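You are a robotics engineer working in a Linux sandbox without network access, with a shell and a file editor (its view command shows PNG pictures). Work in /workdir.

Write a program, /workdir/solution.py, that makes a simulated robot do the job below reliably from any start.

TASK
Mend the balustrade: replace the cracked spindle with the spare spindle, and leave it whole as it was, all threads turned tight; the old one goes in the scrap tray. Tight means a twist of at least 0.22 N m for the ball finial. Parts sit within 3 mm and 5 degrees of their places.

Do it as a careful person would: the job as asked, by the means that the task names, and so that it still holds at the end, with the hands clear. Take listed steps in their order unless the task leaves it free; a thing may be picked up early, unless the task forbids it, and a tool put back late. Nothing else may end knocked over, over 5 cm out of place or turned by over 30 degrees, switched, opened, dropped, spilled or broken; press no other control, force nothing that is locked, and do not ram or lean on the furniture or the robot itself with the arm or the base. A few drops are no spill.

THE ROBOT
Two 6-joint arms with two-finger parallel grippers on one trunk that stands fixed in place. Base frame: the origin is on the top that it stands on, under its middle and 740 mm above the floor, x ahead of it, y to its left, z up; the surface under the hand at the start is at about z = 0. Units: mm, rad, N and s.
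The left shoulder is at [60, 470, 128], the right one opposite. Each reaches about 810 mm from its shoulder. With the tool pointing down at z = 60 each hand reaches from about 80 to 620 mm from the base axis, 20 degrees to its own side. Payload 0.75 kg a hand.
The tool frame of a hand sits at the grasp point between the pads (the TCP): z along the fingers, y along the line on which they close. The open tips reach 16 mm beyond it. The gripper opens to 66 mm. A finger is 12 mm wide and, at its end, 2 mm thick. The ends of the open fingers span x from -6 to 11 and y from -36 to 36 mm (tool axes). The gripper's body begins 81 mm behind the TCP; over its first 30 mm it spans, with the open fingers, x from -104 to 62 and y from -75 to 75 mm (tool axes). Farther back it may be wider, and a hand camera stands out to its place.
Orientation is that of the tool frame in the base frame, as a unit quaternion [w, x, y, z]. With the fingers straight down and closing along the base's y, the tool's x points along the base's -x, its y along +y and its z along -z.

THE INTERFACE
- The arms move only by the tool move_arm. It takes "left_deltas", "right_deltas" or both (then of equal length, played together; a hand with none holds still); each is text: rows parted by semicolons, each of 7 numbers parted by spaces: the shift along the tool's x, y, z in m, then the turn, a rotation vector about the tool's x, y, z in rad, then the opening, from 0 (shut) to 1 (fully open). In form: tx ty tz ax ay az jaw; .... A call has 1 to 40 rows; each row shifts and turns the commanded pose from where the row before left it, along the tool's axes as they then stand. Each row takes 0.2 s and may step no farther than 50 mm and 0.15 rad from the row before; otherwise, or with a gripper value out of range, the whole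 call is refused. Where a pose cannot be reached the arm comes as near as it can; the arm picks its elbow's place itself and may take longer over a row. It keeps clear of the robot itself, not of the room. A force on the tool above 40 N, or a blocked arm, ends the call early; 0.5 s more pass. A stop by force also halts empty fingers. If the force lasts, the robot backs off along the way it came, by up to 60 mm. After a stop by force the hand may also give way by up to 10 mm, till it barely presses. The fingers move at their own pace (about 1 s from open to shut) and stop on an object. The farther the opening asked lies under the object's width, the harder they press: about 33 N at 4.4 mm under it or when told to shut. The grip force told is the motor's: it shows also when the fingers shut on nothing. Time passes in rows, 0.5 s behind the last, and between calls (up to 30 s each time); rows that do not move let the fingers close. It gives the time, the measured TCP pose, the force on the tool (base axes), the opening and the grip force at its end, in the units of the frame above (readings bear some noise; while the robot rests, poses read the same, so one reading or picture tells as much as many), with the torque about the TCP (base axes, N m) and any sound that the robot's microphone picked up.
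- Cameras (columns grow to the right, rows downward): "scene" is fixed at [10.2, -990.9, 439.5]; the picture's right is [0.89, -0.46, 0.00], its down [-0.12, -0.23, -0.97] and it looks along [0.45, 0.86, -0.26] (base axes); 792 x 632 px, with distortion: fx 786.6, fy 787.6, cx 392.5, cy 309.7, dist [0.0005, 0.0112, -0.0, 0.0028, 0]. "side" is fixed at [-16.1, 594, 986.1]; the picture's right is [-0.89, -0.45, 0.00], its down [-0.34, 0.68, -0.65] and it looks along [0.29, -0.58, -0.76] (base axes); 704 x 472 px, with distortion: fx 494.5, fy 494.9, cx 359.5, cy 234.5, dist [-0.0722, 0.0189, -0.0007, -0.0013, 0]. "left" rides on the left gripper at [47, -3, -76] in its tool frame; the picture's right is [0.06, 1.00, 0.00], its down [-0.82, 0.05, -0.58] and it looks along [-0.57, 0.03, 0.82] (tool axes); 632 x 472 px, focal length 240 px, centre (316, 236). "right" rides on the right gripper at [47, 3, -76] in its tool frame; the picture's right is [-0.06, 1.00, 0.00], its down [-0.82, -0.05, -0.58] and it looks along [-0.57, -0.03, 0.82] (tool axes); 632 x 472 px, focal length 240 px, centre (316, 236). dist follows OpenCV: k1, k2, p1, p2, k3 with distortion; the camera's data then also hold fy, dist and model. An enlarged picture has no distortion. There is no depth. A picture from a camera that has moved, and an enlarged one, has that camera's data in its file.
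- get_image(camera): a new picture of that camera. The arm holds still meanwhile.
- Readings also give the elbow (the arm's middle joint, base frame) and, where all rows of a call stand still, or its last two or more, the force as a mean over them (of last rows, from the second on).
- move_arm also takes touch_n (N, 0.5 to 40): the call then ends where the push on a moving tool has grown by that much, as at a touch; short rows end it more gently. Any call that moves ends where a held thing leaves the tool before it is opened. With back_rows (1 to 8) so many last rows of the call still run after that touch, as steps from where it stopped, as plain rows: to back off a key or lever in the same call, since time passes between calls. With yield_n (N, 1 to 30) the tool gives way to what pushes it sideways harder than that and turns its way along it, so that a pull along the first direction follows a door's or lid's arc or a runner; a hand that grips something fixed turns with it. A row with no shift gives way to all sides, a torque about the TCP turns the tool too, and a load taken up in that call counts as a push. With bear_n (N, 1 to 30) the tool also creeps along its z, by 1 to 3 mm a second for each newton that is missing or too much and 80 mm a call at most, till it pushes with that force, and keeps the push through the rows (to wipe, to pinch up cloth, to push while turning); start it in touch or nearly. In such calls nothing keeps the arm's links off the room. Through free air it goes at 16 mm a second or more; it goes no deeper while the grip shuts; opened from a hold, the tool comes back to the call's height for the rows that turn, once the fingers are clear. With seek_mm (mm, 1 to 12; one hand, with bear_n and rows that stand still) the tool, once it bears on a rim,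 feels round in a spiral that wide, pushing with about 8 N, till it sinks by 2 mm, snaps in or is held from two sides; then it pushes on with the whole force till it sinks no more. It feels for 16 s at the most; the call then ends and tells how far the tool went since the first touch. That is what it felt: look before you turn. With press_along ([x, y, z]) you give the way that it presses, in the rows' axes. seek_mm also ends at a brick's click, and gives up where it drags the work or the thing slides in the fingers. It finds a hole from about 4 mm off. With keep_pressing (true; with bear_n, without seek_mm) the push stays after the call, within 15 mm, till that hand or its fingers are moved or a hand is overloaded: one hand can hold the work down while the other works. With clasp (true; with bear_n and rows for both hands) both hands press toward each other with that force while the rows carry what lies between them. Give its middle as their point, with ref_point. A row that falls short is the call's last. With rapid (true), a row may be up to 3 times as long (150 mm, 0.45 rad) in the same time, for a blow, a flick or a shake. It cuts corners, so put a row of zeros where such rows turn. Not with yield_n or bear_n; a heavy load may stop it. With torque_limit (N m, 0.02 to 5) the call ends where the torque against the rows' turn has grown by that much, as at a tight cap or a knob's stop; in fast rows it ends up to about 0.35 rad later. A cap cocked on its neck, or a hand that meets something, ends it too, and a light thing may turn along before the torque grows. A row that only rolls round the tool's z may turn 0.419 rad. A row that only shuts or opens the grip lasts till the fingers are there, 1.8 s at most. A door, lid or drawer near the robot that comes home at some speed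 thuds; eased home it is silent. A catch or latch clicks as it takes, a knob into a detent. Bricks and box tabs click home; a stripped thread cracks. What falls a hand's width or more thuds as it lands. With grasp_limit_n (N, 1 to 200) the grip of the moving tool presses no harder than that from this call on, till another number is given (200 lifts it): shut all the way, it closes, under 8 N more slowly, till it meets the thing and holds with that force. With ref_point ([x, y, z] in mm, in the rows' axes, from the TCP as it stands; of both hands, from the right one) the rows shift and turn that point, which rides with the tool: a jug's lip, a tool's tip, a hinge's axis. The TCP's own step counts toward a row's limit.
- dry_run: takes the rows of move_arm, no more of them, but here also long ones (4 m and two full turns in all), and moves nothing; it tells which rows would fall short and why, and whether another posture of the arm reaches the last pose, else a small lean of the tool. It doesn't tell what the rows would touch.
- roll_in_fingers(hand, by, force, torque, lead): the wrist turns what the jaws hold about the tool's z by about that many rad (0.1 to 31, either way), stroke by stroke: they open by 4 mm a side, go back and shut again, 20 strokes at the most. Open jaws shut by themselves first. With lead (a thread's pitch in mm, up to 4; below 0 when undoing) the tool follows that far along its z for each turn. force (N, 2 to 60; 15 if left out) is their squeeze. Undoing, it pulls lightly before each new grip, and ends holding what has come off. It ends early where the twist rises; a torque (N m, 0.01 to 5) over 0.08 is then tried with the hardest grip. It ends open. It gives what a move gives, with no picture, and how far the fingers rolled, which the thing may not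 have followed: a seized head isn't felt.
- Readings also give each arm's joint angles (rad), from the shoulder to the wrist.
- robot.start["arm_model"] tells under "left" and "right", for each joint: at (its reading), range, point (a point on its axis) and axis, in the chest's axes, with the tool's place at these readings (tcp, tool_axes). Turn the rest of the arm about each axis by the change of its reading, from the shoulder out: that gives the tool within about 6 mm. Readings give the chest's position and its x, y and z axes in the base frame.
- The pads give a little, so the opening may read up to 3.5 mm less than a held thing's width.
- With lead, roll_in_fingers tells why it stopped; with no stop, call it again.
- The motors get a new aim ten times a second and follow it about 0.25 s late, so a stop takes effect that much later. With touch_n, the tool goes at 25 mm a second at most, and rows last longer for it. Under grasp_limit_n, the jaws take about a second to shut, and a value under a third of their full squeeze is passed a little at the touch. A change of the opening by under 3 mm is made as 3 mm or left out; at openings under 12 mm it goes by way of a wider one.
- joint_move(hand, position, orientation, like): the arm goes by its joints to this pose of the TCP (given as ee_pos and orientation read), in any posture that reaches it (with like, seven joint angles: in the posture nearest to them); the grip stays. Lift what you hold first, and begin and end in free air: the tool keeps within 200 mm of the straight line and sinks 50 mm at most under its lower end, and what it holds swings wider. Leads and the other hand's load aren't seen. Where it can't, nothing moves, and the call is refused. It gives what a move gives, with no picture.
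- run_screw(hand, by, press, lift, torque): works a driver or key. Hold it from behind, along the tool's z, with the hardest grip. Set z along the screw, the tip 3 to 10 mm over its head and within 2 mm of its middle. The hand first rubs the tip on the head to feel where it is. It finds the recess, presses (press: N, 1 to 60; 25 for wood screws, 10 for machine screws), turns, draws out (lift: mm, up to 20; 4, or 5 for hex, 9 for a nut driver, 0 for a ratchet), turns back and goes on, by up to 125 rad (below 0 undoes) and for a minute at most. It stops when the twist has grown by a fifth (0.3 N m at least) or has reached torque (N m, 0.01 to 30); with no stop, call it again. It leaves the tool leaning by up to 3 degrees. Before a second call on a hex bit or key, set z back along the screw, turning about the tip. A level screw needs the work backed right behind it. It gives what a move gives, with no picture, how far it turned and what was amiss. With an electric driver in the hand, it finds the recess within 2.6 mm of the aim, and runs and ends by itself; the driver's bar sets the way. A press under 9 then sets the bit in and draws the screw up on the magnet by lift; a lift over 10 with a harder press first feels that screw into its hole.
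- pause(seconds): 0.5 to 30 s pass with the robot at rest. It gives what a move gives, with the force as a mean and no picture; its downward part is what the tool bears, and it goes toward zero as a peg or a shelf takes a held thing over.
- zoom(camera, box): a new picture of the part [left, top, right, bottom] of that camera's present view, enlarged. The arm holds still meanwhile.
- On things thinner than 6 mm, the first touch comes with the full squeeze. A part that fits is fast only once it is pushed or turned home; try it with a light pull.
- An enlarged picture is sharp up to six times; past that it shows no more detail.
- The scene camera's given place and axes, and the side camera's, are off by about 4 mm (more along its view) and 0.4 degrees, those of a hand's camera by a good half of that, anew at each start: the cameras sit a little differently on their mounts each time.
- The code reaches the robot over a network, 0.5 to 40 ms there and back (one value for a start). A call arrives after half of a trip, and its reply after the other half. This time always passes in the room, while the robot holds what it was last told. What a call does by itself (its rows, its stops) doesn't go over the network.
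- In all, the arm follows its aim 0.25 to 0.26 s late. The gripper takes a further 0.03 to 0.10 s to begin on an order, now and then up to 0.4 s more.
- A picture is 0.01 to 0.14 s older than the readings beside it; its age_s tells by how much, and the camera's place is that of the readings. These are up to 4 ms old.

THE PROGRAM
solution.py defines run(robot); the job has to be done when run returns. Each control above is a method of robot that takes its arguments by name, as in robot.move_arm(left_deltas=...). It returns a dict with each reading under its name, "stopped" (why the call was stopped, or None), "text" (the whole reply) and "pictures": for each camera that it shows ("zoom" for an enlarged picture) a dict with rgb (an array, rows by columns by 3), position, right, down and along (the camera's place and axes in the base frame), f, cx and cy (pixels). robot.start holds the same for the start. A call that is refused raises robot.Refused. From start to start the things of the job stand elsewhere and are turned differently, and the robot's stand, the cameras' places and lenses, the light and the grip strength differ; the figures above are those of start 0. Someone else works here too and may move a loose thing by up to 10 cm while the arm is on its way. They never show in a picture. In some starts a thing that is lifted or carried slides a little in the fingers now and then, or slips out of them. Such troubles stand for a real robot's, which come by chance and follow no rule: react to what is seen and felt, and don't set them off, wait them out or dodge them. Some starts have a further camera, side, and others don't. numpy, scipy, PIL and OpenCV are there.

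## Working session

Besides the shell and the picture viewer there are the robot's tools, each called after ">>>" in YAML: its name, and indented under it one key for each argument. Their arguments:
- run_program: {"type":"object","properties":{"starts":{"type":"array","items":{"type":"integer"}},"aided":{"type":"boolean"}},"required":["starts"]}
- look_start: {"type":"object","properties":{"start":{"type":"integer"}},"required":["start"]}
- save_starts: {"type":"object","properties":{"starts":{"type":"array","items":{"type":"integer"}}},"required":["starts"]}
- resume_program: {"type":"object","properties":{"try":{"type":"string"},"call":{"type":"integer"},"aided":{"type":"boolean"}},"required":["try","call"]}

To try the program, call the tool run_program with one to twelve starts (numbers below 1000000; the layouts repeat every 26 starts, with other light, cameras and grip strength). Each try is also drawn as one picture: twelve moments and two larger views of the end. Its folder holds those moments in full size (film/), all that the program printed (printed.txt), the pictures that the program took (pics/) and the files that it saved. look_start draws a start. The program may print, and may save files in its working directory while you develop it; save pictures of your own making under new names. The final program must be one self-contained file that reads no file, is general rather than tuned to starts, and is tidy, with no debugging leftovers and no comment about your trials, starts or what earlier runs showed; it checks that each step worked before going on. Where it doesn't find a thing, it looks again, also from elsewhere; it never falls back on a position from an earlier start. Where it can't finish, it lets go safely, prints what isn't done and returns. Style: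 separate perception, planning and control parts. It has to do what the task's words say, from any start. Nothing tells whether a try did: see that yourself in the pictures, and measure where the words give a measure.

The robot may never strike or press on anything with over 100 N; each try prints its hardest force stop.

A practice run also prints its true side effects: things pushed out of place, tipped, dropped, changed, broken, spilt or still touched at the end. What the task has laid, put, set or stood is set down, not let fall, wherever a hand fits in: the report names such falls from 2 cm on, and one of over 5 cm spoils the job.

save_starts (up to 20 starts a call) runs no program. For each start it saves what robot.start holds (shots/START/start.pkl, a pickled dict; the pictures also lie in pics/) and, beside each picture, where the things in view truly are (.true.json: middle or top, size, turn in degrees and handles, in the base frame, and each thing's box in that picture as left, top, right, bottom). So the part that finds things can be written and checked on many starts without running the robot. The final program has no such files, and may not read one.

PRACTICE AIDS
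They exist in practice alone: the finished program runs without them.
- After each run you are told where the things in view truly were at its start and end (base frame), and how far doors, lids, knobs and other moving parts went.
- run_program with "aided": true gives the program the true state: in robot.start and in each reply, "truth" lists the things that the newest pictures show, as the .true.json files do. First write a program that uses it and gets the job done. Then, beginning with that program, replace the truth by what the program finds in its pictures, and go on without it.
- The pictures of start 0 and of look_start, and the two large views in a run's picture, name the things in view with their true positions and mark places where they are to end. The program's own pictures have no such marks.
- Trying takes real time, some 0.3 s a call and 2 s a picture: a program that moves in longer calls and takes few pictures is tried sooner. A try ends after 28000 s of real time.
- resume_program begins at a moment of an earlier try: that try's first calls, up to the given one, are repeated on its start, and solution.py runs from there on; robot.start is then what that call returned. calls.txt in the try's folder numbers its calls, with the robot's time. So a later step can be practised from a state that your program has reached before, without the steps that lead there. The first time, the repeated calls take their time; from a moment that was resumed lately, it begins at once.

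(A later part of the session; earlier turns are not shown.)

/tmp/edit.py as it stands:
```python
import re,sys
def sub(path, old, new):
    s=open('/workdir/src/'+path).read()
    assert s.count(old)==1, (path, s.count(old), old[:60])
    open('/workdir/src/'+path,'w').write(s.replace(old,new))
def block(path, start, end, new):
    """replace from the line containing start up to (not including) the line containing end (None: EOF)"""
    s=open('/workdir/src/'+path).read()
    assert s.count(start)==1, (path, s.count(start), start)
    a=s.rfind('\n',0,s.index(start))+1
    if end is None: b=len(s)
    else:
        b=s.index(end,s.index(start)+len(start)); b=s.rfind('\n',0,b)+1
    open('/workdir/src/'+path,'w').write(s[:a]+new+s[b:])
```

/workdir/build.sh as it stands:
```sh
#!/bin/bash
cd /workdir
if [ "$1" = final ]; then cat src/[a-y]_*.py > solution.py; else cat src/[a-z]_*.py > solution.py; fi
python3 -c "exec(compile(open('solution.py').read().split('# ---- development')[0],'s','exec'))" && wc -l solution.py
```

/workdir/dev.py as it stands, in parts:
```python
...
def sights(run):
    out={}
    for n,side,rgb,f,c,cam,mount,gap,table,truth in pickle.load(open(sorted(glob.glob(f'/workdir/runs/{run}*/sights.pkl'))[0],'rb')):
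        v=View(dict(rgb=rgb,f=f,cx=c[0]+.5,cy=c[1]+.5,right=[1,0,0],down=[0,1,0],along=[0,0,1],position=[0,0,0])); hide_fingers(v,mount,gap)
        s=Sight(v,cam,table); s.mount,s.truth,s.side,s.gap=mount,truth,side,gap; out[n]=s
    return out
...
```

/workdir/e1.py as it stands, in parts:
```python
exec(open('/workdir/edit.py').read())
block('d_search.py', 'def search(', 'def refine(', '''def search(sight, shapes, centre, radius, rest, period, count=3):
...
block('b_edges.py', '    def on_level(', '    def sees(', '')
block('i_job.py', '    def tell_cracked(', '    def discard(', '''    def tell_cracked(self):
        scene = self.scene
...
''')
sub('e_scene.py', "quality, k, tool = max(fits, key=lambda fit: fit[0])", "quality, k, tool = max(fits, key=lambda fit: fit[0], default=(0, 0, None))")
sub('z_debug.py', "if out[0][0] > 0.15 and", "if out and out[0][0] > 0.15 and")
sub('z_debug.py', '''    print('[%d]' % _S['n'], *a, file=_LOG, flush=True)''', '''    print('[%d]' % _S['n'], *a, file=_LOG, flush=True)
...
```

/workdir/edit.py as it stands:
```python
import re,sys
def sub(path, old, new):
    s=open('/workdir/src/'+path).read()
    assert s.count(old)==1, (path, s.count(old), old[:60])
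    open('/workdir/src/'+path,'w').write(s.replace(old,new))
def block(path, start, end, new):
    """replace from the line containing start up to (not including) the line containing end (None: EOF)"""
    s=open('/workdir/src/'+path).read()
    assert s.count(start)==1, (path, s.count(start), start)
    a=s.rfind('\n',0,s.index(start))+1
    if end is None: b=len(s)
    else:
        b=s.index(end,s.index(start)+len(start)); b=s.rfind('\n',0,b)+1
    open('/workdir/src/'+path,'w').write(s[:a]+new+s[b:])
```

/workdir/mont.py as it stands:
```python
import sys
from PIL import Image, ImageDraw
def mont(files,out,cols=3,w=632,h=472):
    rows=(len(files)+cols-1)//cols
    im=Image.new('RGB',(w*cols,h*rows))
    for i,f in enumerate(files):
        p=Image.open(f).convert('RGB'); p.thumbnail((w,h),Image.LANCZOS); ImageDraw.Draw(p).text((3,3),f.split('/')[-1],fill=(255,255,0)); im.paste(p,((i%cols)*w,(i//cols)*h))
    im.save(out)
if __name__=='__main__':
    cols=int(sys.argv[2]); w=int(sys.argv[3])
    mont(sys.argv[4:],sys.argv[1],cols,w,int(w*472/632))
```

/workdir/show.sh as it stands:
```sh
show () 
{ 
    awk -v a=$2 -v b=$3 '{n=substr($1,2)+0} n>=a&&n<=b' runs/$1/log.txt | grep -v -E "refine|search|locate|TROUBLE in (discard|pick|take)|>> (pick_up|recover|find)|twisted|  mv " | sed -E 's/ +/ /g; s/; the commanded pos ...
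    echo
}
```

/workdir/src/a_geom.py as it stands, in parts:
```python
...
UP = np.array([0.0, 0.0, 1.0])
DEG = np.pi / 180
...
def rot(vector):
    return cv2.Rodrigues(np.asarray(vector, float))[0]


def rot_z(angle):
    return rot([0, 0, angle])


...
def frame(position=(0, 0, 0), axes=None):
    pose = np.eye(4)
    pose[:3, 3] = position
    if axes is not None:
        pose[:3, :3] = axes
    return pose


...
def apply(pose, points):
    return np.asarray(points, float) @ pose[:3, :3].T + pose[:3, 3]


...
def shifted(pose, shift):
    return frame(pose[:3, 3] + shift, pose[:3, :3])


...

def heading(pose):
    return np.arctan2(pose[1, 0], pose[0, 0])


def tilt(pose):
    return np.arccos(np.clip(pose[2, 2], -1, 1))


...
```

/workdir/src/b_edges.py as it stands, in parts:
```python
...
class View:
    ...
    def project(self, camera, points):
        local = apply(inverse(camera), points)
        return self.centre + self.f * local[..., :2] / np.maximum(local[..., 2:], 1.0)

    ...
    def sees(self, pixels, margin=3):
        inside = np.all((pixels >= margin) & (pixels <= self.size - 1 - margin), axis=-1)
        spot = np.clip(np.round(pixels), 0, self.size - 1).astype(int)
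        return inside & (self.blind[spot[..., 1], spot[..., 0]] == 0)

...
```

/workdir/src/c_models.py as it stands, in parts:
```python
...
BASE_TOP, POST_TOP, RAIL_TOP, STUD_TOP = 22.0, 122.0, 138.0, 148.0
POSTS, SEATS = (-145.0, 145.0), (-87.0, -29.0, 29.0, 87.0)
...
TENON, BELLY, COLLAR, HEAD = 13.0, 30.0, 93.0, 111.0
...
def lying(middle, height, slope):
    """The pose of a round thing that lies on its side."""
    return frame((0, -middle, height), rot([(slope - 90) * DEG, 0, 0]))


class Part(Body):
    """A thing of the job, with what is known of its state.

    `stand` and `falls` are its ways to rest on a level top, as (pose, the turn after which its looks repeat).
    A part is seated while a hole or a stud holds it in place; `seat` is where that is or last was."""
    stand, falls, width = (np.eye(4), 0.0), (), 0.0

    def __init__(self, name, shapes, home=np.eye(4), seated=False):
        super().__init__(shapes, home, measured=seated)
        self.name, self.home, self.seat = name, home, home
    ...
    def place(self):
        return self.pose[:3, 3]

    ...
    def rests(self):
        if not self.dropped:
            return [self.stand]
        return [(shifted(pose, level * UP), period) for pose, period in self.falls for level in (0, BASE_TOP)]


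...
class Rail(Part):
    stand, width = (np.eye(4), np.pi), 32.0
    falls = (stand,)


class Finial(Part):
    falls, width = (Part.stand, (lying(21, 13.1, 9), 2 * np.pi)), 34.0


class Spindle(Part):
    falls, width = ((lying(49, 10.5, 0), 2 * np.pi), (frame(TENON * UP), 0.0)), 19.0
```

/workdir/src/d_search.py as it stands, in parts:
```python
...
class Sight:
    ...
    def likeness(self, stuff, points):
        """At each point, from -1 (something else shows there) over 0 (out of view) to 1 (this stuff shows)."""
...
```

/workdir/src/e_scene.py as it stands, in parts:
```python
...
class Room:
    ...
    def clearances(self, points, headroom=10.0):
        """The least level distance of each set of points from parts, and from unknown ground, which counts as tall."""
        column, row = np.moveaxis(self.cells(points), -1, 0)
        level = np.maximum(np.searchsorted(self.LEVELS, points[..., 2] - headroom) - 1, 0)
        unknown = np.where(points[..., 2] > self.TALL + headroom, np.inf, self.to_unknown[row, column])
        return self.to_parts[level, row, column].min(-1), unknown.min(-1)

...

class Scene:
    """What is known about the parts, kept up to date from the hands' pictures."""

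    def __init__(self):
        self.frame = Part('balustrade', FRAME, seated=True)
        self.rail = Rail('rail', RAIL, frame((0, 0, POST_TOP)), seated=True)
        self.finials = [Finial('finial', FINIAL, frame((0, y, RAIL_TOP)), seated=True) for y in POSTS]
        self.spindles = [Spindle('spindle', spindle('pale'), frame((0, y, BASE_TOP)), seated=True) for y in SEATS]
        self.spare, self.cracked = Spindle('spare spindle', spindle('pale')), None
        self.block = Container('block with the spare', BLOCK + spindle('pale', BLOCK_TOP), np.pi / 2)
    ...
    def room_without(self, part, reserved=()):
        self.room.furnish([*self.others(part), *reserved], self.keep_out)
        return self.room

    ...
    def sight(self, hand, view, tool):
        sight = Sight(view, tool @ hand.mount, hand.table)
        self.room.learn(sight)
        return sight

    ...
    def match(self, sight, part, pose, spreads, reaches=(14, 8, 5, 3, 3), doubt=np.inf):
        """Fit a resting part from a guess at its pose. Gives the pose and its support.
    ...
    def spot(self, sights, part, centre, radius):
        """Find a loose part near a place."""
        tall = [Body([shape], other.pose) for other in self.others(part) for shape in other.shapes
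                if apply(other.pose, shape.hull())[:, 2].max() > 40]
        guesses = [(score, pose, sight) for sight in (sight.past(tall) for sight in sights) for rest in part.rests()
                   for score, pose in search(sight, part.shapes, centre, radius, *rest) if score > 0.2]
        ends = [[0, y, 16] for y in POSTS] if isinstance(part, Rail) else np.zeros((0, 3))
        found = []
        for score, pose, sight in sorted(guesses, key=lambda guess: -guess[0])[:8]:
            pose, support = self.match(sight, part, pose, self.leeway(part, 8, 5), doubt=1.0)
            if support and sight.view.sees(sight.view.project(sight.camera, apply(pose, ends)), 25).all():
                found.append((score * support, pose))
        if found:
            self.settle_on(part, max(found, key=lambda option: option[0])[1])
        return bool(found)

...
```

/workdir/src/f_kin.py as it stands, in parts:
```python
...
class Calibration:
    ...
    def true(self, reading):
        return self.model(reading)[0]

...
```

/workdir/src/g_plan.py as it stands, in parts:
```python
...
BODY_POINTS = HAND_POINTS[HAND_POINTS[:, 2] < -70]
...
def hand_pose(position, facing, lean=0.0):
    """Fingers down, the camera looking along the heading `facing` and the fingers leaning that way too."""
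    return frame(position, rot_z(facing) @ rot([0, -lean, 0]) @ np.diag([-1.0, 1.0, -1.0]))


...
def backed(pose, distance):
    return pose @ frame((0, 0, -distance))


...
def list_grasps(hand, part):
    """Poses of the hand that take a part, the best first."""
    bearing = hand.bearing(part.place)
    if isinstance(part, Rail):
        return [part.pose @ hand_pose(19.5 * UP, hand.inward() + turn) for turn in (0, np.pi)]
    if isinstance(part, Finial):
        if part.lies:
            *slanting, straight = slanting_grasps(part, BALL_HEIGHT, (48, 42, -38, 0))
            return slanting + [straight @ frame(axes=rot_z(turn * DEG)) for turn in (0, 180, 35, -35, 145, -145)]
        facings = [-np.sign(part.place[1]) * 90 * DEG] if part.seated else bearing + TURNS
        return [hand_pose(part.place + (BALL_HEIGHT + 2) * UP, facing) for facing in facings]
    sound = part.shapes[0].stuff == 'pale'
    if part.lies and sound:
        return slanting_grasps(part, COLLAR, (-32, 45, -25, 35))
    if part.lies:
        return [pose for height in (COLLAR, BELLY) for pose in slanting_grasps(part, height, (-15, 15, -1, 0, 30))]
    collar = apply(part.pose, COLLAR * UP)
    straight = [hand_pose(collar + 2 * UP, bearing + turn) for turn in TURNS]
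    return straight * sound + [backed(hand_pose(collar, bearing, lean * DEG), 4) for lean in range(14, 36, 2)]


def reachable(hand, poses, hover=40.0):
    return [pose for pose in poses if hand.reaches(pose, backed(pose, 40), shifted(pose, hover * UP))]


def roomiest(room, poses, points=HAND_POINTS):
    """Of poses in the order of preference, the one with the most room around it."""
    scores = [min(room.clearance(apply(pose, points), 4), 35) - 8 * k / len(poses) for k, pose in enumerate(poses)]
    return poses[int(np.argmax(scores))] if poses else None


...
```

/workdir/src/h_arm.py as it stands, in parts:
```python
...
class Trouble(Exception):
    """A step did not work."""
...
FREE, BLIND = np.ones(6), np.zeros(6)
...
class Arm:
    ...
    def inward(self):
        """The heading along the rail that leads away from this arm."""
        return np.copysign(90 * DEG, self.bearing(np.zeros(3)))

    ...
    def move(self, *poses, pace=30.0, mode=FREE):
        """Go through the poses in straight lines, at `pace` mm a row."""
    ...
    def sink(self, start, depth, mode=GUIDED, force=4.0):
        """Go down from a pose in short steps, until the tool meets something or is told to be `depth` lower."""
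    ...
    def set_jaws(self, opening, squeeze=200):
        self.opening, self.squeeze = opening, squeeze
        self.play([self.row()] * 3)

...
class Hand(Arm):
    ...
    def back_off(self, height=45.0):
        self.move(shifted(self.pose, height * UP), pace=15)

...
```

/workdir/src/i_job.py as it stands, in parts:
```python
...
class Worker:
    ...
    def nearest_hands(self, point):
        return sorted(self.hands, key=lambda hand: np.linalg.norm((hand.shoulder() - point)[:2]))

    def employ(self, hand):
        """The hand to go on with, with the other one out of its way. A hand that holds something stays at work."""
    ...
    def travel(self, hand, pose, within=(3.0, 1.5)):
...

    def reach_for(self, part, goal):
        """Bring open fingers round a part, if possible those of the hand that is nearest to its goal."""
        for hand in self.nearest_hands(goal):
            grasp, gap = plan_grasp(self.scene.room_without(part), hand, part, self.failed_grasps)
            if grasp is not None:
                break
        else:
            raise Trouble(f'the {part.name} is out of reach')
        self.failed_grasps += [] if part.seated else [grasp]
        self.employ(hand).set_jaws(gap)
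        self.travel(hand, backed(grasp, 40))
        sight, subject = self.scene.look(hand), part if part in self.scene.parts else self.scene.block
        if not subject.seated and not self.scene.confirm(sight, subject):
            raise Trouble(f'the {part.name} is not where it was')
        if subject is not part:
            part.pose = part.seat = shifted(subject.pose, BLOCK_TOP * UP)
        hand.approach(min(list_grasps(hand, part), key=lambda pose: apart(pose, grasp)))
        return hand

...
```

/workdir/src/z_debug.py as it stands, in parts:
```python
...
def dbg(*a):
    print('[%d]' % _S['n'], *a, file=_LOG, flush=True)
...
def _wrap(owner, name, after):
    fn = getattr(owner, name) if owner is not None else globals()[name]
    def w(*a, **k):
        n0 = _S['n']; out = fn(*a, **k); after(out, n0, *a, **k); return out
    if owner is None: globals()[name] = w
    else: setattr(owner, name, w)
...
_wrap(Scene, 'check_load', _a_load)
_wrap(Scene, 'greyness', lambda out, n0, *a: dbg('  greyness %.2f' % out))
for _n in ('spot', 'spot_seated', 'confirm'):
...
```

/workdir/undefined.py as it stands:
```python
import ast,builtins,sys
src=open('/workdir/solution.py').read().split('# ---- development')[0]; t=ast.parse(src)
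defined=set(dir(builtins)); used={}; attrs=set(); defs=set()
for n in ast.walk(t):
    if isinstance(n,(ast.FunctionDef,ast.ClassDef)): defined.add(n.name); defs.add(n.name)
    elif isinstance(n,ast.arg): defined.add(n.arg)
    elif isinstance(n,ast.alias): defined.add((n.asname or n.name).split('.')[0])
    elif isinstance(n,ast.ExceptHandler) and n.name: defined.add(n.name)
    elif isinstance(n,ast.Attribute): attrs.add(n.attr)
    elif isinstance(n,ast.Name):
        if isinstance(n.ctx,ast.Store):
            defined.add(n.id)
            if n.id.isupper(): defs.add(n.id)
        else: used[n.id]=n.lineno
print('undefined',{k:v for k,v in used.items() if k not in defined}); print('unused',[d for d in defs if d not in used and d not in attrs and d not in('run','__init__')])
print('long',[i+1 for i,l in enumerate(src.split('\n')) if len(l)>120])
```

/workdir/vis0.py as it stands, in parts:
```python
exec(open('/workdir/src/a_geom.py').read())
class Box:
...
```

```bash
cd /workdir && . ./show.sh; n=$(grep INJECT runs/018_start1715/log.txt | sed -E 's/\[([0-9]+)\].*/\1/'); show 018_start1715 $n $((n+26)) 200; ls runs/018_start1715/o*.jpg | awk -F/ -v n=$n '{k=substr($3,2,3)+0} k>n&&k<n+26{printf "%s ",$3}'; echo; for r in 011_start16:259 014_start29:393 016_start49:266; do show ${r%:*} $((${r#*:}-4)) $((${r#*:}+12)) 170 | grep -E "route|spot |CALL" | head -4; done
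```

```text
[417] INJECT drop ('rail', 'fit_rail', 'near') [-36.1 -28.1 179.9] face 83.9 tilt 0.3
[419] TROUBLE in fit_rail the rail slipped out of the fingers
[421] >> fit_rail
[421] route right [ -1 3 234] -> [ -0.7 2.5 230. ] face -0.2 tilt 0.0 room 1500 29
[426] spot_seated rail False [ -0.8 2.6 166.2] rv[ 0.2 0.3 -0.2] tilt 0 mid [ -0.7 2.5 174.2] spindle [ 0. 29. 71.] yaw -90.0 tilt 0
[426] spot rail False [ -0.8 2.6 166.2] rv[ 0.2 0.3 -0.2] tilt 0 mid [ -0.7 2.5 174.2] spindle [ 0. 29. 71.] yaw -90.0 tilt 0
[426] route right [ 1 3 270] [ -1 3 300] -> [ -0.7 2.5 300. ] face -0.2 tilt 0.0 room 1500 83
[430] spot_seated rail False [ -0.8 2.6 166.2] rv[ 0.2 0.3 -0.2] tilt 0 mid [ -0.7 2.5 174.2] spindle [ 0. 29. 71.] yaw -90.0 tilt 0
[430] spot rail False [ -0.8 2.6 166.2] rv[ 0.2 0.3 -0.2] tilt 0 mid [ -0.7 2.5 174.2] spindle [ 0. 29. 71.] yaw -90.0 tilt 0
[430] route right [ 0 4 300] [ -1 3 300] -> [ -0.7 2.5 300. ] face 168.4 tilt 0.0 room 1500 65
[434] spot_seated rail False [ -0.8 2.6 166.2] rv[ 0.2 0.3 -0.2] tilt 0 mid [ -0.7 2.5 174.2] spindle [ 0. 29. 71.] yaw -90.0 tilt 0
[434] spot rail False [ -0.8 2.6 166.2] rv[ 0.2 0.3 -0.2] tilt 0 mid [ -0.7 2.5 174.2] spindle [ 0. 29. 71.] yaw -90.0 tilt 0
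[434] route right [ -2 3 300] [ -1 3 300] -> [ -0.7 2.5 300. ] face -11.5 tilt 0.0 room 1500 65
[437] spot_seated rail False [ -0.8 2.6 166.2] rv[ 0.2 0.3 -0.2] tilt 0 mid [ -0.7 2.5 174.2] spindle [ 0. 29. 71.] yaw -90.0 tilt 0
[437] spot rail False [ -0.8 2.6 166.2] rv[ 0.2 0.3 -0.2] tilt 0 mid [ -0.7 2.5 174.2] spindle [ 0. 29. 71.] yaw -90.0 tilt 0
[437] route right [ 1 3 298] [ 102 -322 330] -> [ 101.9 -321.6 330.3] face -0.2 tilt 0.3 room 1500 99
[439] route left [104 519 328] [-18 119 300] -> [-17.7 119.5 300. ] face -82.7 tilt 0.0 room 1500 30
[443] spot_seated rail False [ -0.8 2.6 166.2] rv[ 0.2 0.3 -0.2] tilt 0 mid [ -0.7 2.5 174.2] spindle [ 0. 29. 71.] yaw -90.0 tilt 0
[443] spot rail False [ -0.8 2.6 166.2] rv[ 0.2 0.3 -0.2] tilt 0 mid [ -0.7 2.5 174.2] spindle [ 0. 29. 71.] yaw -90.0 tilt 0
[443] route left [-18 119 303] [104 520 331] -> [104.2 519.5 330.9] face 0.1 tilt 0.1 room 1500 36

o426_fit_wood.jpg o426_look.jpg o430_fit_wood.jpg o430_look.jpg o434_fit_wood.jpg o434_look.jpg o437_fit_wood.jpg o437_look.jpg 
[259] CALL move_arm {'grasp_limit_n': 200} | heard: thud stopped in row 6 (right hand): the held thing left the tool | F [-1.2, 1.3, 0.8] M [-0.01, -0.02, -0.01] gap 0.0 
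[392] route right [-129 3 179] [ 0 -1 185] -> [ 0. -0.7 185. ] face 90.2 tilt 0.3 room 40 99
[393] CALL move_arm {'grasp_limit_n': 200} | heard: thud stopped in row 7 (right hand): the held thing left the tool | F [-1.2, -0.6, -1.8] M [0.01, 0.03, 0.01] gap 0.0 2
[395] route right [-129 3 213] [ -46 -416 329] -> [ -45.8 -416.1 328.9] face 0.8 tilt 0.2 room 40 72
[397] route left [-49 415 330] [-129 4 230] -> [-129.1 3.9 230. ] face 0.2 tilt 0.0 room 50 77
[265] route right [-128 -7 173] [-128 -8 69] -> [-127.6 -7.7 49.1] face 90.3 tilt 0.6 room 40 40
[266] CALL move_arm {'grasp_limit_n': 200} | stopped in row 6 (right hand): the held thing left the tool | F [0.9, 1.4, 0.9] M [-0.05, 0.01, 0.06] gap 0.0 12.8
[268] route right [-128 -10 111] [-100 -10 111] [-100 -7 230] [-129 -7 230] -> [-128.6 -6.8 230. ] face -0.1 tilt 0.0 room 50 45
[274] spot rail True [-126.3 -10.6 -0.3] rv[-0.2 0. 0.3] tilt 0 mid [-126.3 -10.6 7.7] top rail [-127. -10. 8.] yaw -90.0 tilt 0
```

```bash
cd /workdir && grep -E "^\[(1519|1522)\] +(search|refine)" runs/018_start1806/log.txt | tr -s ' ' | cut -c1-150; f=$(grep -m1 "spot rail True" <(awk '{n=substr($1,2)+0} n>430' runs/018_start1715/log.txt) | cut -c1-200); echo $f; n=$(echo $f | sed -E 's/\[([0-9]+)\].*/\1/'); python3 mont.py pics/a.png 2 760 runs/018_start1806/o1519_look.jpg runs/018_start1715/o426_look.jpg runs/018_start1715/end.jpg runs/018_start1715/o${n}_look.jpg
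```

```text
[1519] refine wood [ -0.8 0.4 111.4] rv[ 2.3 0.1 -0.3] corr [ -0.8 0.4 -10.6] [ 2.3 0.1 -0.3] n 11 share 0.15 | mid [ -0.8 0. 119.3] spindle [ 0. 29. 
[1519] refine wood [ -0.3 -0.8 133.7] rv[ 0.3 0. -0.4] corr [-0.3 -0.8 -0.3] [ 0.3 0. -0.4] n 7 share 0.04 | mid [ -0.3 -0.8 141.7] spare spindle [ 0.
[1519] refine wood [ -0.3 0.6 140.3] rv[ 2.4 -0.1 -0.4] corr [-0.3 0.6 -5.7] [ 2.4 -0.1 -0.4] n 4 share 0.02 | mid [ -0.4 0.3 148.3] spindle [ 0. 29. 
[1519] search wood ['0.40 [-126.5 -76.5 0. ] 0', '0.38 [-126.5 -101.7 0. ] 0', '0.37 [-126.5 -126.8 0. ] 0']
[1519] search wood ['0.47 [-126.5 -68.1 22. ] 0', '0.42 [-126.5 -93.3 22. ] 0', '0.40 [-126.5 -43. 22. ] 0']
[1519] refine wood [-123.1 -69.3 5.6] rv[ 1.4 0. -3.2] corr [ 3.4 -1.2 -16.4] [ 1.4 0. -3.2] n 155 share 0.58 | mid [-123.1 -69.5 13.6] top rail [-123
[1519] refine wood [-124.3 -73. 19.3] rv[-5.5 0. -3.3] corr [ 2.2 20.3 -2.7] [-5.5 0. -3.3] n 118 share 0.42 | mid [-124.3 -72.2 27.3] top rail [-123.
[1519] refine wood [-122.7 -70.1 0.5] rv[-0.1 0. -3.1] corr [3.8 6.4 0.5] [-0.1 0. -3.1] n 175 share 0.67 | mid [-122.7 -70.1 8.5] top rail [-123. -70
[1519] refine wood [-123. -58.1 20.2] rv[11.4 0. -1.7] corr [ 3.5 -15.1 -1.8] [11.4 0. -1.7] n 103 share 0.37 | mid [-123. -59.7 28. ] top rail [-123.
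[1519] refine wood [-121.5 -95.8 -9.4] rv[-0.2 0. -3.1] corr [ 4.9 5.9 -9.4] [-0.2 0. -3.1] n 162 share 0.64 | mid [-121.5 -95.8 -1.4] top rail [-123.
[1519] refine wood [-124.3 -128.7 -5.2] rv[-0.9 0. -3.2] corr [ 2.2 -1.9 -5.2] [-0.9 0. -3.2] n 186 share 0.74 | mid [-124.2 -128.6 2.8] top rail [-12
[1522] refine wood [-126.1 -127.6 0.5] rv[-0.1 -0. -3.1] corr [-1.9 1.2 5.7] [ 0.9 -0. 0.1] n 381 share 0.95 | mid [-126.1 -127.6 8.5] top rail [-123.
[449] spot rail True [-14.3 -5.8 22. ] rv[-0.6 0. 0. ] tilt 1 mid [-14.3 -5.7 30. ] spare spindle [ 0. -29. 71.] yaw -28.0 tilt 0
```

View /workdir/pics/a.png

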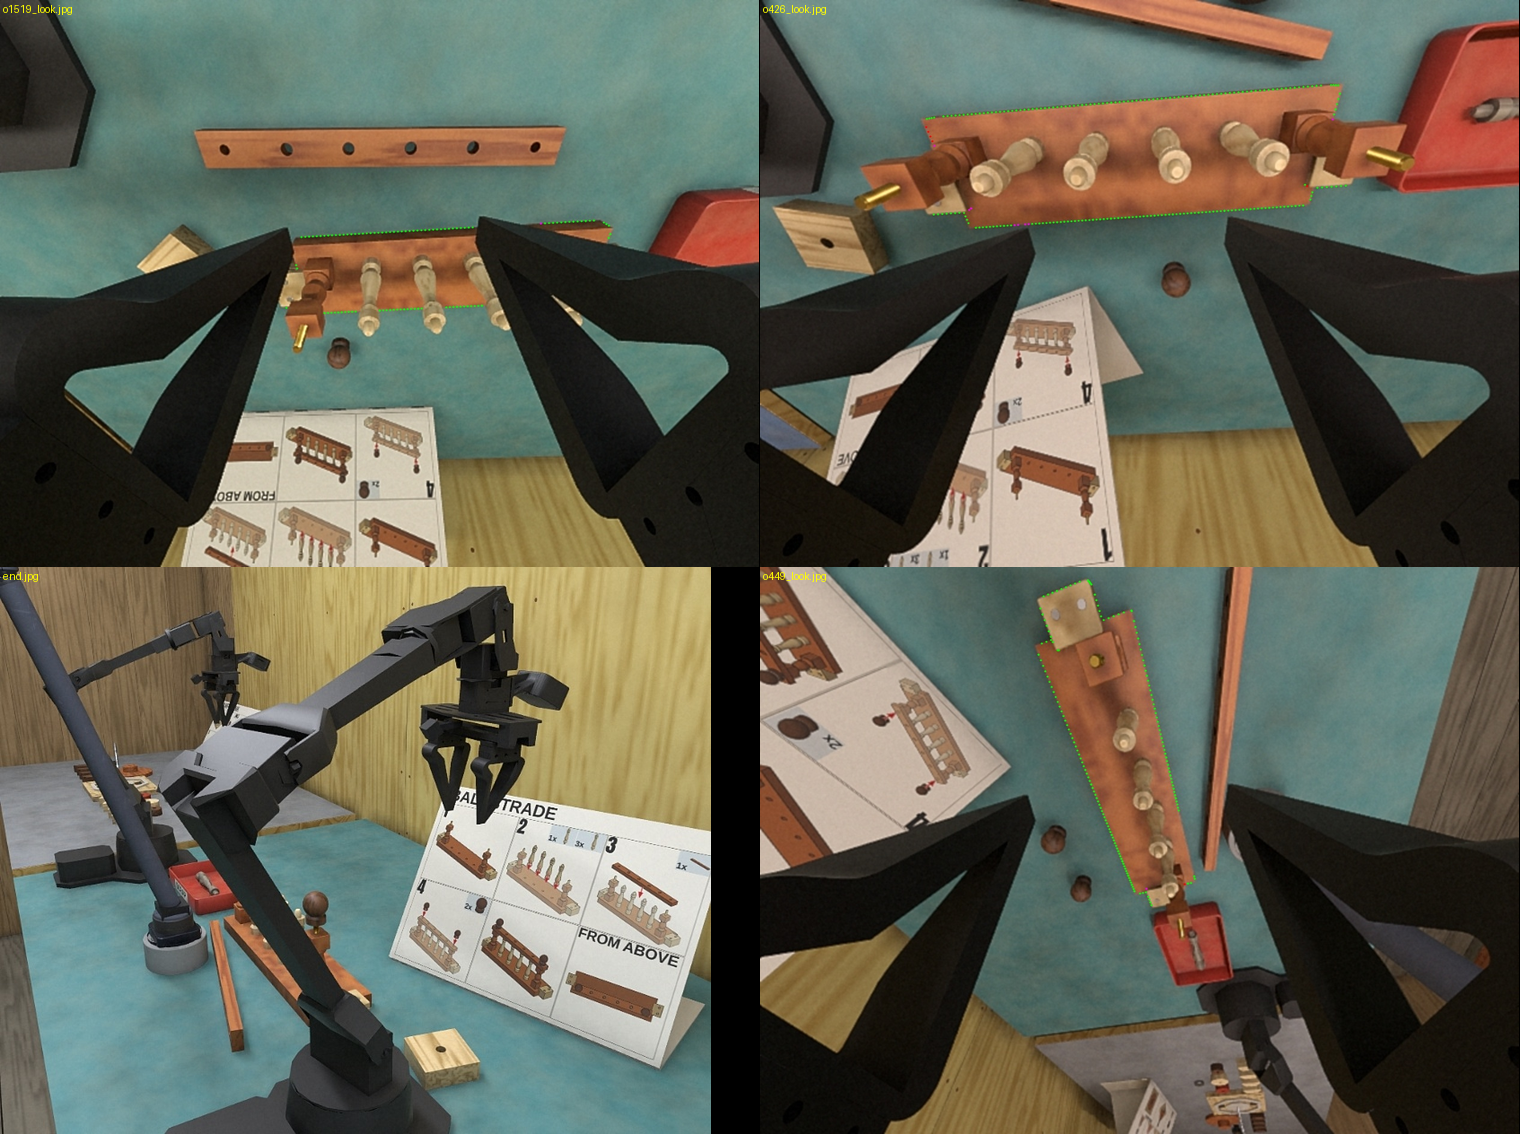

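```bash
cd /workdir && python3 - <<'EOF'
import cv2, numpy as np
a=cv2.imread('runs/018_start1806/o1519_fit_wood.jpg')[150:340,200:1000]
b=cv2.imread('runs/018_start1806/o1500_fit_wood.jpg')[150:340,200:1000]
cv2.imwrite('pics/a.png',cv2.resize(np.vstack([a,b]),None,fx=1.6,fy=1.6))
EOF
sed -n 150,336p src/b_edges.py | grep -v '^$' | sed -n '55,170p'
```

```text
    ('red', 'table'): (0.9, 0, 0),
    ('pale', 'wood'): (-2.6, 0, 0.4),
    ('grey', 'wood'): (-2.5, 0, 0),
    ('dark', 'wood'): (-1.0, 0, -1.3),
    ('hole', 'wood'): (0, 0, -1.3),
    ('dark', 'pale'): (0, 0, -1.2),
    ('dark', 'red'): (-1.0, 0, -0.7),
    ('pale', 'red'): (-1.4, 0, 0),
    ('grey', 'red'): (-1.2, 0, 0),
}
CONTRASTS.update({(b, a): tuple(-w for w in weights) for (a, b), weights in list(CONTRASTS.items())
                  if (b, a) not in CONTRASTS and a != 'hole'})
def first_hits(eye, rays, bodies):
    """For each ray, the distance to the first surface and what that surface is made of."""
    depth, stuff = np.full(len(rays), np.inf), np.full(len(rays), 'table', dtype='U6')
    for body in bodies:
        local_eye, local_rays = apply(inverse(body.pose), eye), rays @ body.pose[:3, :3]
        for shape in body.shapes:
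            distance = shape.hit(local_eye, local_rays)
            stuff[distance < depth] = shape.stuff
            depth = np.minimum(depth, distance)
    return depth, stuff
def expected_edges(view, camera, bodies, spacing=3.0):
    """The outline points that should show: body index, body point, pixel, pixel normal, contrast."""
    eye, parts = camera[:3, 3], []
    for index, body in enumerate(bodies):
        local_eye = apply(inverse(body.pose), eye)
        for shape in body.shapes if body.measured else ():
            if shape.trusted:
                step = max(spacing * np.linalg.norm(local_eye - shape.centre) / view.f, 0.5)
                points, normals = shape.outline(local_eye, step)
                parts.append((np.full(len(points), index), points, apply(body.pose, points),
                              normals @ body.pose[:3, :3].T, np.full(len(points), shape.stuff, dtype='U6')))
    owner, local, points, normals, stuff = (np.concatenate(column) for column in zip(*parts))
    pixels = view.project(camera, points)
    keep = view.sees(pixels) & ((points - eye) @ camera[:3, 2] > 10)
    owner, local, points, stuff, pixels = owner[keep], local[keep], points[keep], stuff[keep], pixels[keep]
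    across = unit((normals[keep] @ camera[:3, :3])[:, :2])
    probes = np.concatenate([pixels + across * offset for offset in (-3, -0.4, 0.4, 3)])
    depth, met = (column.reshape(4, -1) for column in first_hits(eye, view.rays(camera, probes), bodies))
    distance = np.linalg.norm(points - eye, axis=1)
    weights = np.array([CONTRASTS.get(pair, (0, 0, 0)) for pair in zip(stuff, met[2])]).reshape(-1, 3)
    keep = ((met[0] == stuff) & (met[1] == stuff) & (met[2] == met[3]) & weights.any(1)
            & (depth[2] > distance - 3) & (depth[1] > distance - 25))
    return owner[keep], local[keep], pixels[keep], across[keep], weights[keep]
def find_edges(view, pixels, across, weights, reach):
    """Along each normal, the offset in pixels of the best matching edge, and its strength."""
    if not len(pixels):
        return np.zeros(0), np.zeros(0)
    offsets = np.arange(-reach - 4, reach + 5.0)
    line = pixels[:, None] + offsets[None, :, None] * across[:, None]
    aside = across[:, None, ::-1] * [1, -1]
    colours = sum(view.colours(line + aside * side) for side in (-1, 0, 1)) / 3
    feature = np.sum(tones(colours) * weights[:, None], -1)
    count = 2 * reach + 1
    step = sum(feature[:, 4 - k:4 - k + count] - feature[:, 4 + k:4 + k + count] for k in (1, 2, 3)) / 3
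    seen = view.sees(line, 0)
    step = np.where(seen[:, 1:1 + count] & seen[:, 7:7 + count], step, 0)
    rows = np.arange(len(pixels))
    peak = (step >= np.c_[step[:, :1] + 1, step[:, :-1]]) & (step >= np.c_[step[:, 1:], step[:, -1:] + 1])
    score = np.where(peak, np.minimum(step, 0.8), 0) * np.exp(-0.5 * (offsets[4:-4] / reach) ** 2)
    best = score.argmax(1)
    strength = np.where(score[rows, best] > 0, step[rows, best], 0)
    window = colours[rows[:, None], best[:, None] + np.arange(1, 8)]
    change = window[:, 0] - window[:, -1]
    inside = np.sum((window[:, 1:-1] - window[:, -1:]) * change[:, None], -1) / (np.sum(change ** 2, -1)[:, None] + 1)
    return offsets[best + 4] + np.clip(np.clip(inside, 0, 1).sum(1) - 2.5, -1.5, 1.5), strength
class Fit:
    """Parameters in units of their prior spread, with the evidence that backs them."""
    def __init__(self, values, covariance, matched, expected):
        self.values, self.covariance, self.matched, self.expected = values, covariance, matched, expected
        self.share = matched / max(expected, 1)
def fit_outlines(views, layout, count, reaches=(10, 6, 3, 3), start=None, edges=expected_edges):
    """Fit parameters with a unit normal prior. layout(values) gives (camera poses, bodies)."""
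    values = np.zeros(count) if start is None else np.array(start, float)
    matched, expected, information = 0, 0, np.eye(count)
    for reach in reaches:
        cameras, bodies = layout(values)
        sights = []
        for view, camera in zip(views, cameras):
            owner, local, pixels, across, weights = edges(view, camera, bodies)
            offset, strength = find_edges(view, pixels, across, weights, reach)
            sights.append((owner, local, pixels + across * offset[:, None], across, strength))
        clear = np.concatenate([sight[4] for sight in sights]) > 0.3
        def misses(trial):
            trial_cameras, trial_bodies = layout(trial)
            poses = np.array([body.pose for body in trial_bodies])
            found = []
            for view, camera, (owner, local, target, across, _) in zip(views, trial_cameras, sights):
                points = np.einsum('nij,nj->ni', poses[owner, :3, :3], local) + poses[owner, :3, 3]
                found.append(np.sum((view.project(camera, points) - target) * across, 1))
            return np.concatenate(found)
        miss = misses(values)
        slopes = np.array([(misses(values + 0.01 * axis) - miss) / 0.01 for axis in np.eye(count)]).T
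        step, noise = np.zeros(count), max(1.0, reach / 3)
        for width in np.geomspace(reach, max(0.7, reach / 6), 6):
            weight = clear / (1 + ((miss + slopes @ step) / width) ** 2) ** 2 / noise ** 2
            information = slopes.T @ (slopes * weight[:, None]) + np.eye(count)
            step = -np.linalg.solve(information, slopes.T @ (weight * miss) + values)
        values = values + step
        matched, expected = int(np.sum(clear & (np.abs(miss + slopes @ step) < 1.2))), len(miss)
    return Fit(values, np.linalg.inv(information), matched, expected)
```

View /workdir/pics/a.png

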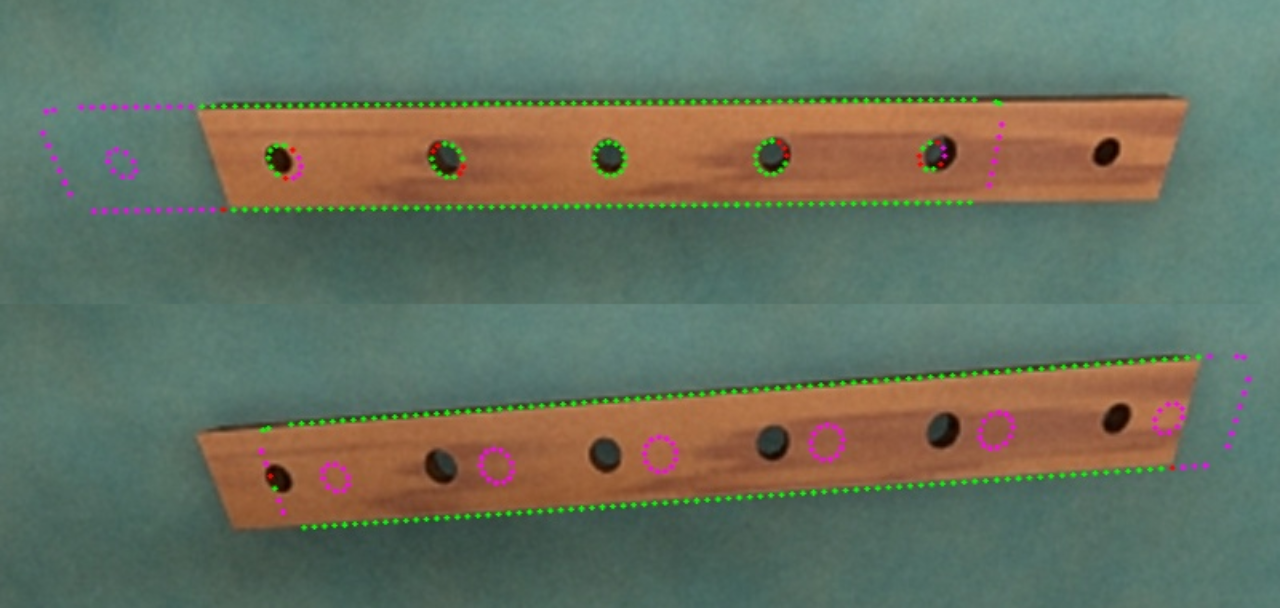

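```bash
cd /workdir && cat > /tmp/e3.py <<'EOF'
exec(open('/workdir/edit.py').read())
sub('a_geom.py', '''def heading(pose):
    return np.arctan2(pose[1, 0], pose[0, 0])
''', '''def heading(pose):
    """The turn about the upright axis, whatever the tilt."""
    return np.arctan2(pose[1, 0] - pose[0, 1], pose[0, 0] + pose[1, 1])
''')
sub('c_models.py', '''class Part(Body):
''', '''def on_table_or_base(*rests):
    return [(shifted(pose, level * UP), period) for pose, period in rests for level in (0, BASE_TOP)]


class Part(Body):
''')
sub('c_models.py', '''        if not self.dropped:
            return [self.stand]
        return [(shifted(pose, level * UP), period) for pose, period in self.falls for level in (0, BASE_TOP)]
''', '''        return self.falls if self.dropped else [self.stand]
''')
sub('c_models.py', '''    falls = (stand,)
''', '''    falls = [*on_table_or_base(stand), (frame((-8, 0, 16), rot([0, 90 * DEG, 0])), np.pi)]
''')
sub('c_models.py', '''(Part.stand, (lying(21, 13.1, 9), 2 * np.pi)), 34.0''', '''on_table_or_base(Part.stand, (lying(21, 13.1, 9), 2 * np.pi)), 34.0''')
sub('c_models.py', '''((lying(49, 10.5, 0), 2 * np.pi), (frame(TENON * UP), 0.0)), 19.0''', '''on_table_or_base((lying(49, 10.5, 0), 2 * np.pi), (frame(TENON * UP), 0.0)), 19.0''')
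sub('e_scene.py', '''class Scene:
''', '''def shows_rail(sight, pose):
    """Whether a rail in this pose has wood at both ends and, lying flat, holes: its edges alone fit further on too."""
    flat, tips = tilt(pose) < 45 * DEG, np.array([[0, y, 0] for y in (156, 159, 162)])
    ends = [sight.likeness('wood', apply(pose, side * tips + ([0, 0, 16] if flat else [0, 0, 8]))) for side in (-1, 1)]
    holes = sight.likeness('wood', apply(pose, [[0, y, 16] for y in (*POSTS, *SEATS)]))
    return np.mean(ends, axis=1).min() > 0.2 and not (flat and holes.mean() > 0)


class Scene:
''')
sub('e_scene.py', '''        ends = [[0, y, 16] for y in POSTS] if isinstance(part, Rail) else np.zeros((0, 3))
''', '')
sub('e_scene.py', '''            if support and sight.view.sees(sight.view.project(sight.camera, apply(pose, ends)), 25).all():
''', '''            if support and (not isinstance(part, Rail) or shows_rail(sight, pose)):
''')
sub('g_plan.py', '''        return [part.pose @ hand_pose(19.5 * UP, hand.inward() + turn) for turn in (0, np.pi)]
''', '''        return [part.pose @ hand_pose(19.5 * UP, hand.inward() + turn) for turn in (0, np.pi) if not part.lies]
''')
s = open('/workdir/src/g_plan.py').read()
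s += '''

def plan_drag(room, hand, rail):
    """A pose, or None, with shut fingertips on a fallen rail, and the stroke that frees it or tips it off its side."""
    away = heading(rail.pose) + np.pi * (np.cos(heading(rail.pose)) * (rail.place[0] - 10) < 0)
    height = apply(rail.pose, rail.hull)[:, 2].max()
    spots = apply(rail.pose, [[0, y, 8] for y in SEATS[1:3]]) * [1, 1, 0] + height * UP
    poses = [backed(hand_pose(spot, away + np.pi * (lean > 0), lean * DEG), 16)
             for lean in (25, -25, 40) for spot in spots]
    poses = [pose for pose in reachable(hand, poses) if room.clearances(apply(pose, BODY_POINTS), 4)[0] > 4]
    return roomiest(room, poses, BODY_POINTS), rot_z(away)[:, 0] * (-30 if rail.lies else 70)
'''
open('/workdir/src/g_plan.py', 'w').write(s)
sub('i_job.py', '''        else:
            raise Trouble(f'the {part.name} is out of reach')
''', '''        else:
            if isinstance(part, Rail) and part.dropped:
                self.drag(part)
            raise Trouble(f'the {part.name} could not be taken as it lay')
''')
sub('i_job.py', '''    def reach_for(self, part, goal):
''', '''    def drag(self, rail):
        """Press on a fallen rail with shut fingertips and draw it along."""
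        for hand in self.nearest_hands(rail.place):
            pose, stroke = plan_drag(self.scene.room_without(rail), hand, rail)
            if pose is not None:
                self.employ(hand).set_jaws(0)
                self.travel(hand, shifted(pose, 20 * UP))
                hand.move(shifted(pose, 8 * UP), pace=6)
                hand.sink(shifted(pose, 8 * UP), 20)
                hand.move(shifted(hand.calibration.true(hand.aimed), stroke), pace=6, mode=BLIND)
                hand.back_off()
                return

    def reach_for(self, part, goal):
''')
sub('z_debug.py', "_wrap(Scene, 'greyness'", "_wrap(None, 'shows_rail', lambda out, n0, sight, pose: dbg('  shows_rail', out, pose[:3, 3], sight.likeness('wood', apply(pose, [[0, y, 16] for y in (-159, 159, *POSTS, *SEATS)]))))\n_wrap(Scene, 'greyness'")
EOF
python3 /tmp/e3.py && ./build.sh && python3 undefined.py && grep -n "heading(" src/[a-i]*.py | cut -c1-150; cat dev.py | head -30
```

```text
2171 solution.py
undefined {}
unused []
long [835, 913, 1069, 1226, 1398]
src/a_geom.py:75:def heading(pose):
src/e_scene.py:152:        axes = rot_z(heading(tool @ inverse(shots[k][1])))
src/e_scene.py:165:        pivot = frame(part.middle, rot_z(heading(pose)))
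src/e_scene.py:179:            turn = heading(part.pose) - heading(pose)
src/g_plan.py:115:        tools = [frame(axes=rot_z(heading(part.pose) + turn)) @ inverse(grip) for turn in TURNS / 2]
src/g_plan.py:148:    ends = [hand_pose(apply(bed, [0, side * offset, 18]), heading(bed) + side * (90 if backward else -90) * DEG,
src/g_plan.py:214:    away = heading(rail.pose) + np.pi * (np.cos(heading(rail.pose)) * (rail.place[0] - 10) < 0)
src/i_job.py:76:        across = heading(part.pose) if part in (self.scene.rail, self.scene.tray) else None
src/i_job.py:175:        part.pose = frame(part.place * [1, 1, 0], rot_z(heading(part.pose)))
import glob, pickle, json, sys, time
for _f in sorted(glob.glob('/workdir/src/[a-y]_*.py')): exec(compile(open(_f).read(),_f,'exec'))
np.set_printoptions(linewidth=200,suppress=True,precision=2)
def draw(view,camera,bodies,scale=2,edges=None,reach=3,box=None):
    im=cv2.resize(view.rgb.clip(0,255).astype('u1')[...,::-1].copy(),None,fx=scale,fy=scale,interpolation=cv2.INTER_CUBIC)
    bl=cv2.resize(view.blind,None,fx=scale,fy=scale,interpolation=cv2.INTER_NEAREST)>0
    im[bl]=(im[bl]*0.7+np.array([60,0,0])).astype('u1')
    o,l,p,a,w=(edges or expected_edges)(view,camera,bodies)
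    off,st=find_edges(view,p,a,w,reach)
    for q,f,s in zip(p,off,st):
        c=(0,255,0) if s>0.3 and abs(f)<1.2 else (0,0,255) if s>0.3 else (255,0,255)
        cv2.circle(im,tuple(np.round(((q+.5)*scale-.5)*8).astype(int)),8,c,-1,cv2.LINE_AA,3)
    if box is not None: im=im[int(box[1]*scale):int(box[3]*scale),int(box[0]*scale):int(box[2]*scale)]
    return im
def tile(ims,cols,out='/workdir/pics/a.png'):
    h=max(i.shape[0] for i in ims); w=max(i.shape[1] for i in ims); rows=(len(ims)+cols-1)//cols
    o=np.zeros((h*rows,w*cols,3),'u1')
    for k,i in enumerate(ims): o[k//cols*h:k//cols*h+i.shape[0],k%cols*w:k%cols*w+i.shape[1]]=i
    cv2.imwrite(out,o)
def rpose(r,h):
    q=r[h+'_orientation']; return frame(r[h+'_ee_pos'],Rotation.from_quat([q[1],q[2],q[3],q[0]]).as_matrix())
def loadpic(f):
    j=json.load(open(f[:-4]+'.json')); j['rgb']=cv2.imread(f)[...,::-1]; return j
def sights(run):
    out={}
    for n,side,rgb,f,c,cam,mount,gap,table,truth in pickle.load(open(sorted(glob.glob(f'/workdir/runs/{run}*/sights.pkl'))[0],'rb')):
        v=View(dict(rgb=rgb,f=f,cx=c[0]+.5,cy=c[1]+.5,right=[1,0,0],down=[0,1,0],along=[0,0,1],position=[0,0,0])); hide_fingers(v,mount,gap)
        s=Sight(v,cam,table); s.mount,s.truth,s.side,s.gap=mount,truth,side,gap; out[n]=s
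    return out
def rect(s,origin,u,v,ur,vr,k=5,grid=10):
```

```bash
cd /workdir && cat > t2.py <<'EOF'
exec(open('dev.py').read())
import re
out=[]
for run in sorted(glob.glob('runs/01[5678]_*')):
    r=run.split('/')[1]
    try: S=sights(r)
    except Exception as e: continue
    for l in open(run+'/log.txt'):
        m=re.match(r'\[(\d+)\]\s+spot rail True \[(.*?)\] rv\[(.*?)\]',l)
        if m and int(m[1]) in S:
            P=frame(np.array(m[2].split(),float),rot(np.array(m[3].split(),float)*DEG)); s=S[int(m[1])]
            tips=np.array([[0,y,0] for y in (156,159,162)])
            e=[s.likeness('wood',apply(P,k*tips+[0,0,16])).mean() for k in(-1,1)]
            h=s.likeness('wood',apply(P,[[0,y,16] for y in (*POSTS,*SEATS)])).mean()
            out.append('%s:%s %.1f %.1f h%.1f'%(r[-6:],m[1],*e,h))
print(' | '.join(out))
EOF
python3 t2.py
```

```text
tart32:380 1.0 1.0 h-1.0 | tart33:391 0.9 1.0 h-1.0 | tart36:373 1.0 1.0 h-0.9 | tart38:368 1.0 1.0 h-0.9 | tart38:376 1.0 1.0 h-1.0 | tart39:382 0.5 0.5 h-0.9 | tart41:381 0.9 0.8 h-0.8 | tart44:374 1.0 0.8 h-0.9 | tart45:383 0.9 1.0 h-1.0 | tart46:376 0.9 1.0 h-0.9 | tart26:391 1.0 1.0 h-0.8 | tart27:407 0.8 0.9 h-0.9 | tart31:380 0.9 1.0 h-1.0 | tart42:380 0.6 0.8 h-0.8 | tart43:381 0.9 1.0 h-0.9 | tart47:375 1.0 1.0 h-1.0 | tart48:370 1.0 1.0 h-0.9 | tart49:274 1.0 1.0 h-0.9 | tart49:498 1.0 1.0 h-0.9 | tart50:384 1.0 1.0 h-1.0 | tart51:374 0.9 0.9 h-0.9 | rt1040:423 0.8 1.0 h-0.9 | rt1145:534 0.9 0.9 h-0.9 | rt1250:388 1.0 1.0 h-0.9 | rt1355:416 0.9 1.0 h-1.0 | rt1040:447 0.9 1.0 h-0.9 | rt1417:408 0.7 0.8 h-0.9 | rt1460:391 1.0 0.1 h-0.8 | rt1616:266 1.0 1.0 h-0.9 | rt1616:271 1.0 0.9 h-0.8 | rt1616:275 1.0 0.9 h-0.8 | rt1616:279 1.0 1.0 h-0.8 | rt1616:383 1.0 1.0 h-0.9 | rt1616:387 1.0 1.0 h-0.9 | rt1616:391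 1.0 1.0 h-0.9 | rt1616:395 1.0 0.9 h-0.9 | rt1616:399 1.0 1.0 h-0.9 | rt1715:389 0.7 0.9 h-1.0 | rt1715:398 0.5 1.0 h-0.9 | rt1715:449 0.9 1.0 h0.9 | rt1806:1500 1.0 1.0 h-0.9 | rt1806:1519 -1.0 0.4 h-1.0
```

```bash
cd /workdir && grep -E "^\[39[1-5]\] +(spot|confirm)" runs/018_start1460/log.txt | tr -s ' ' | cut -c1-160; python3 - <<'EOF'
exec(open('/workdir/edit.py').read())
block('e_scene.py', 'def shows_rail(', 'class Scene:', '''def shows_rail(sight, pose):
    """Whether a rail in this pose has wood at both ends and, lying flat, holes: its edges alone fit further on too."""
    flat = tilt(pose) < 45 * DEG
    ends = apply(pose, [[[0, side * y, 16 if flat else 8] for y in (156, 159, 162)] for side in (-1, 1)])
    wooden = np.mean(sight.likeness('wood', ends) - sight.likeness('table', ends), axis=1)
    holes = sight.likeness('wood', apply(pose, [[0, y, 16] for y in (*POSTS, *SEATS)]))
    return wooden.min() > 0.6 and not (flat and holes.mean() > 0)


''')
EOF
./build.sh; python3 undefined.py; grep -n -A9 "def shows_rail" src/e_scene.py | tail -4
```

```text
[391] spot rail True [-126.7 -9.1 0. ] rv[ 0. 0. -0.1] tilt 0 mid [-126.7 -9.1 8. ] top rail [-127. -9. 8.] yaw -90.0 tilt 0
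[395] confirm rail True [-127. -9. 0.] rv[ 0. 0. -0.1] tilt 0 mid [-127. -9. 8.] top rail [-127. -9. 8.] yaw -90.0 tilt 0
2172 solution.py
undefined {}
unused []
long [836, 914, 1070, 1227, 1399]
84-    return wooden.min() > 0.6 and not (flat and holes.mean() > 0)
85-
86-
87-class Scene:
```

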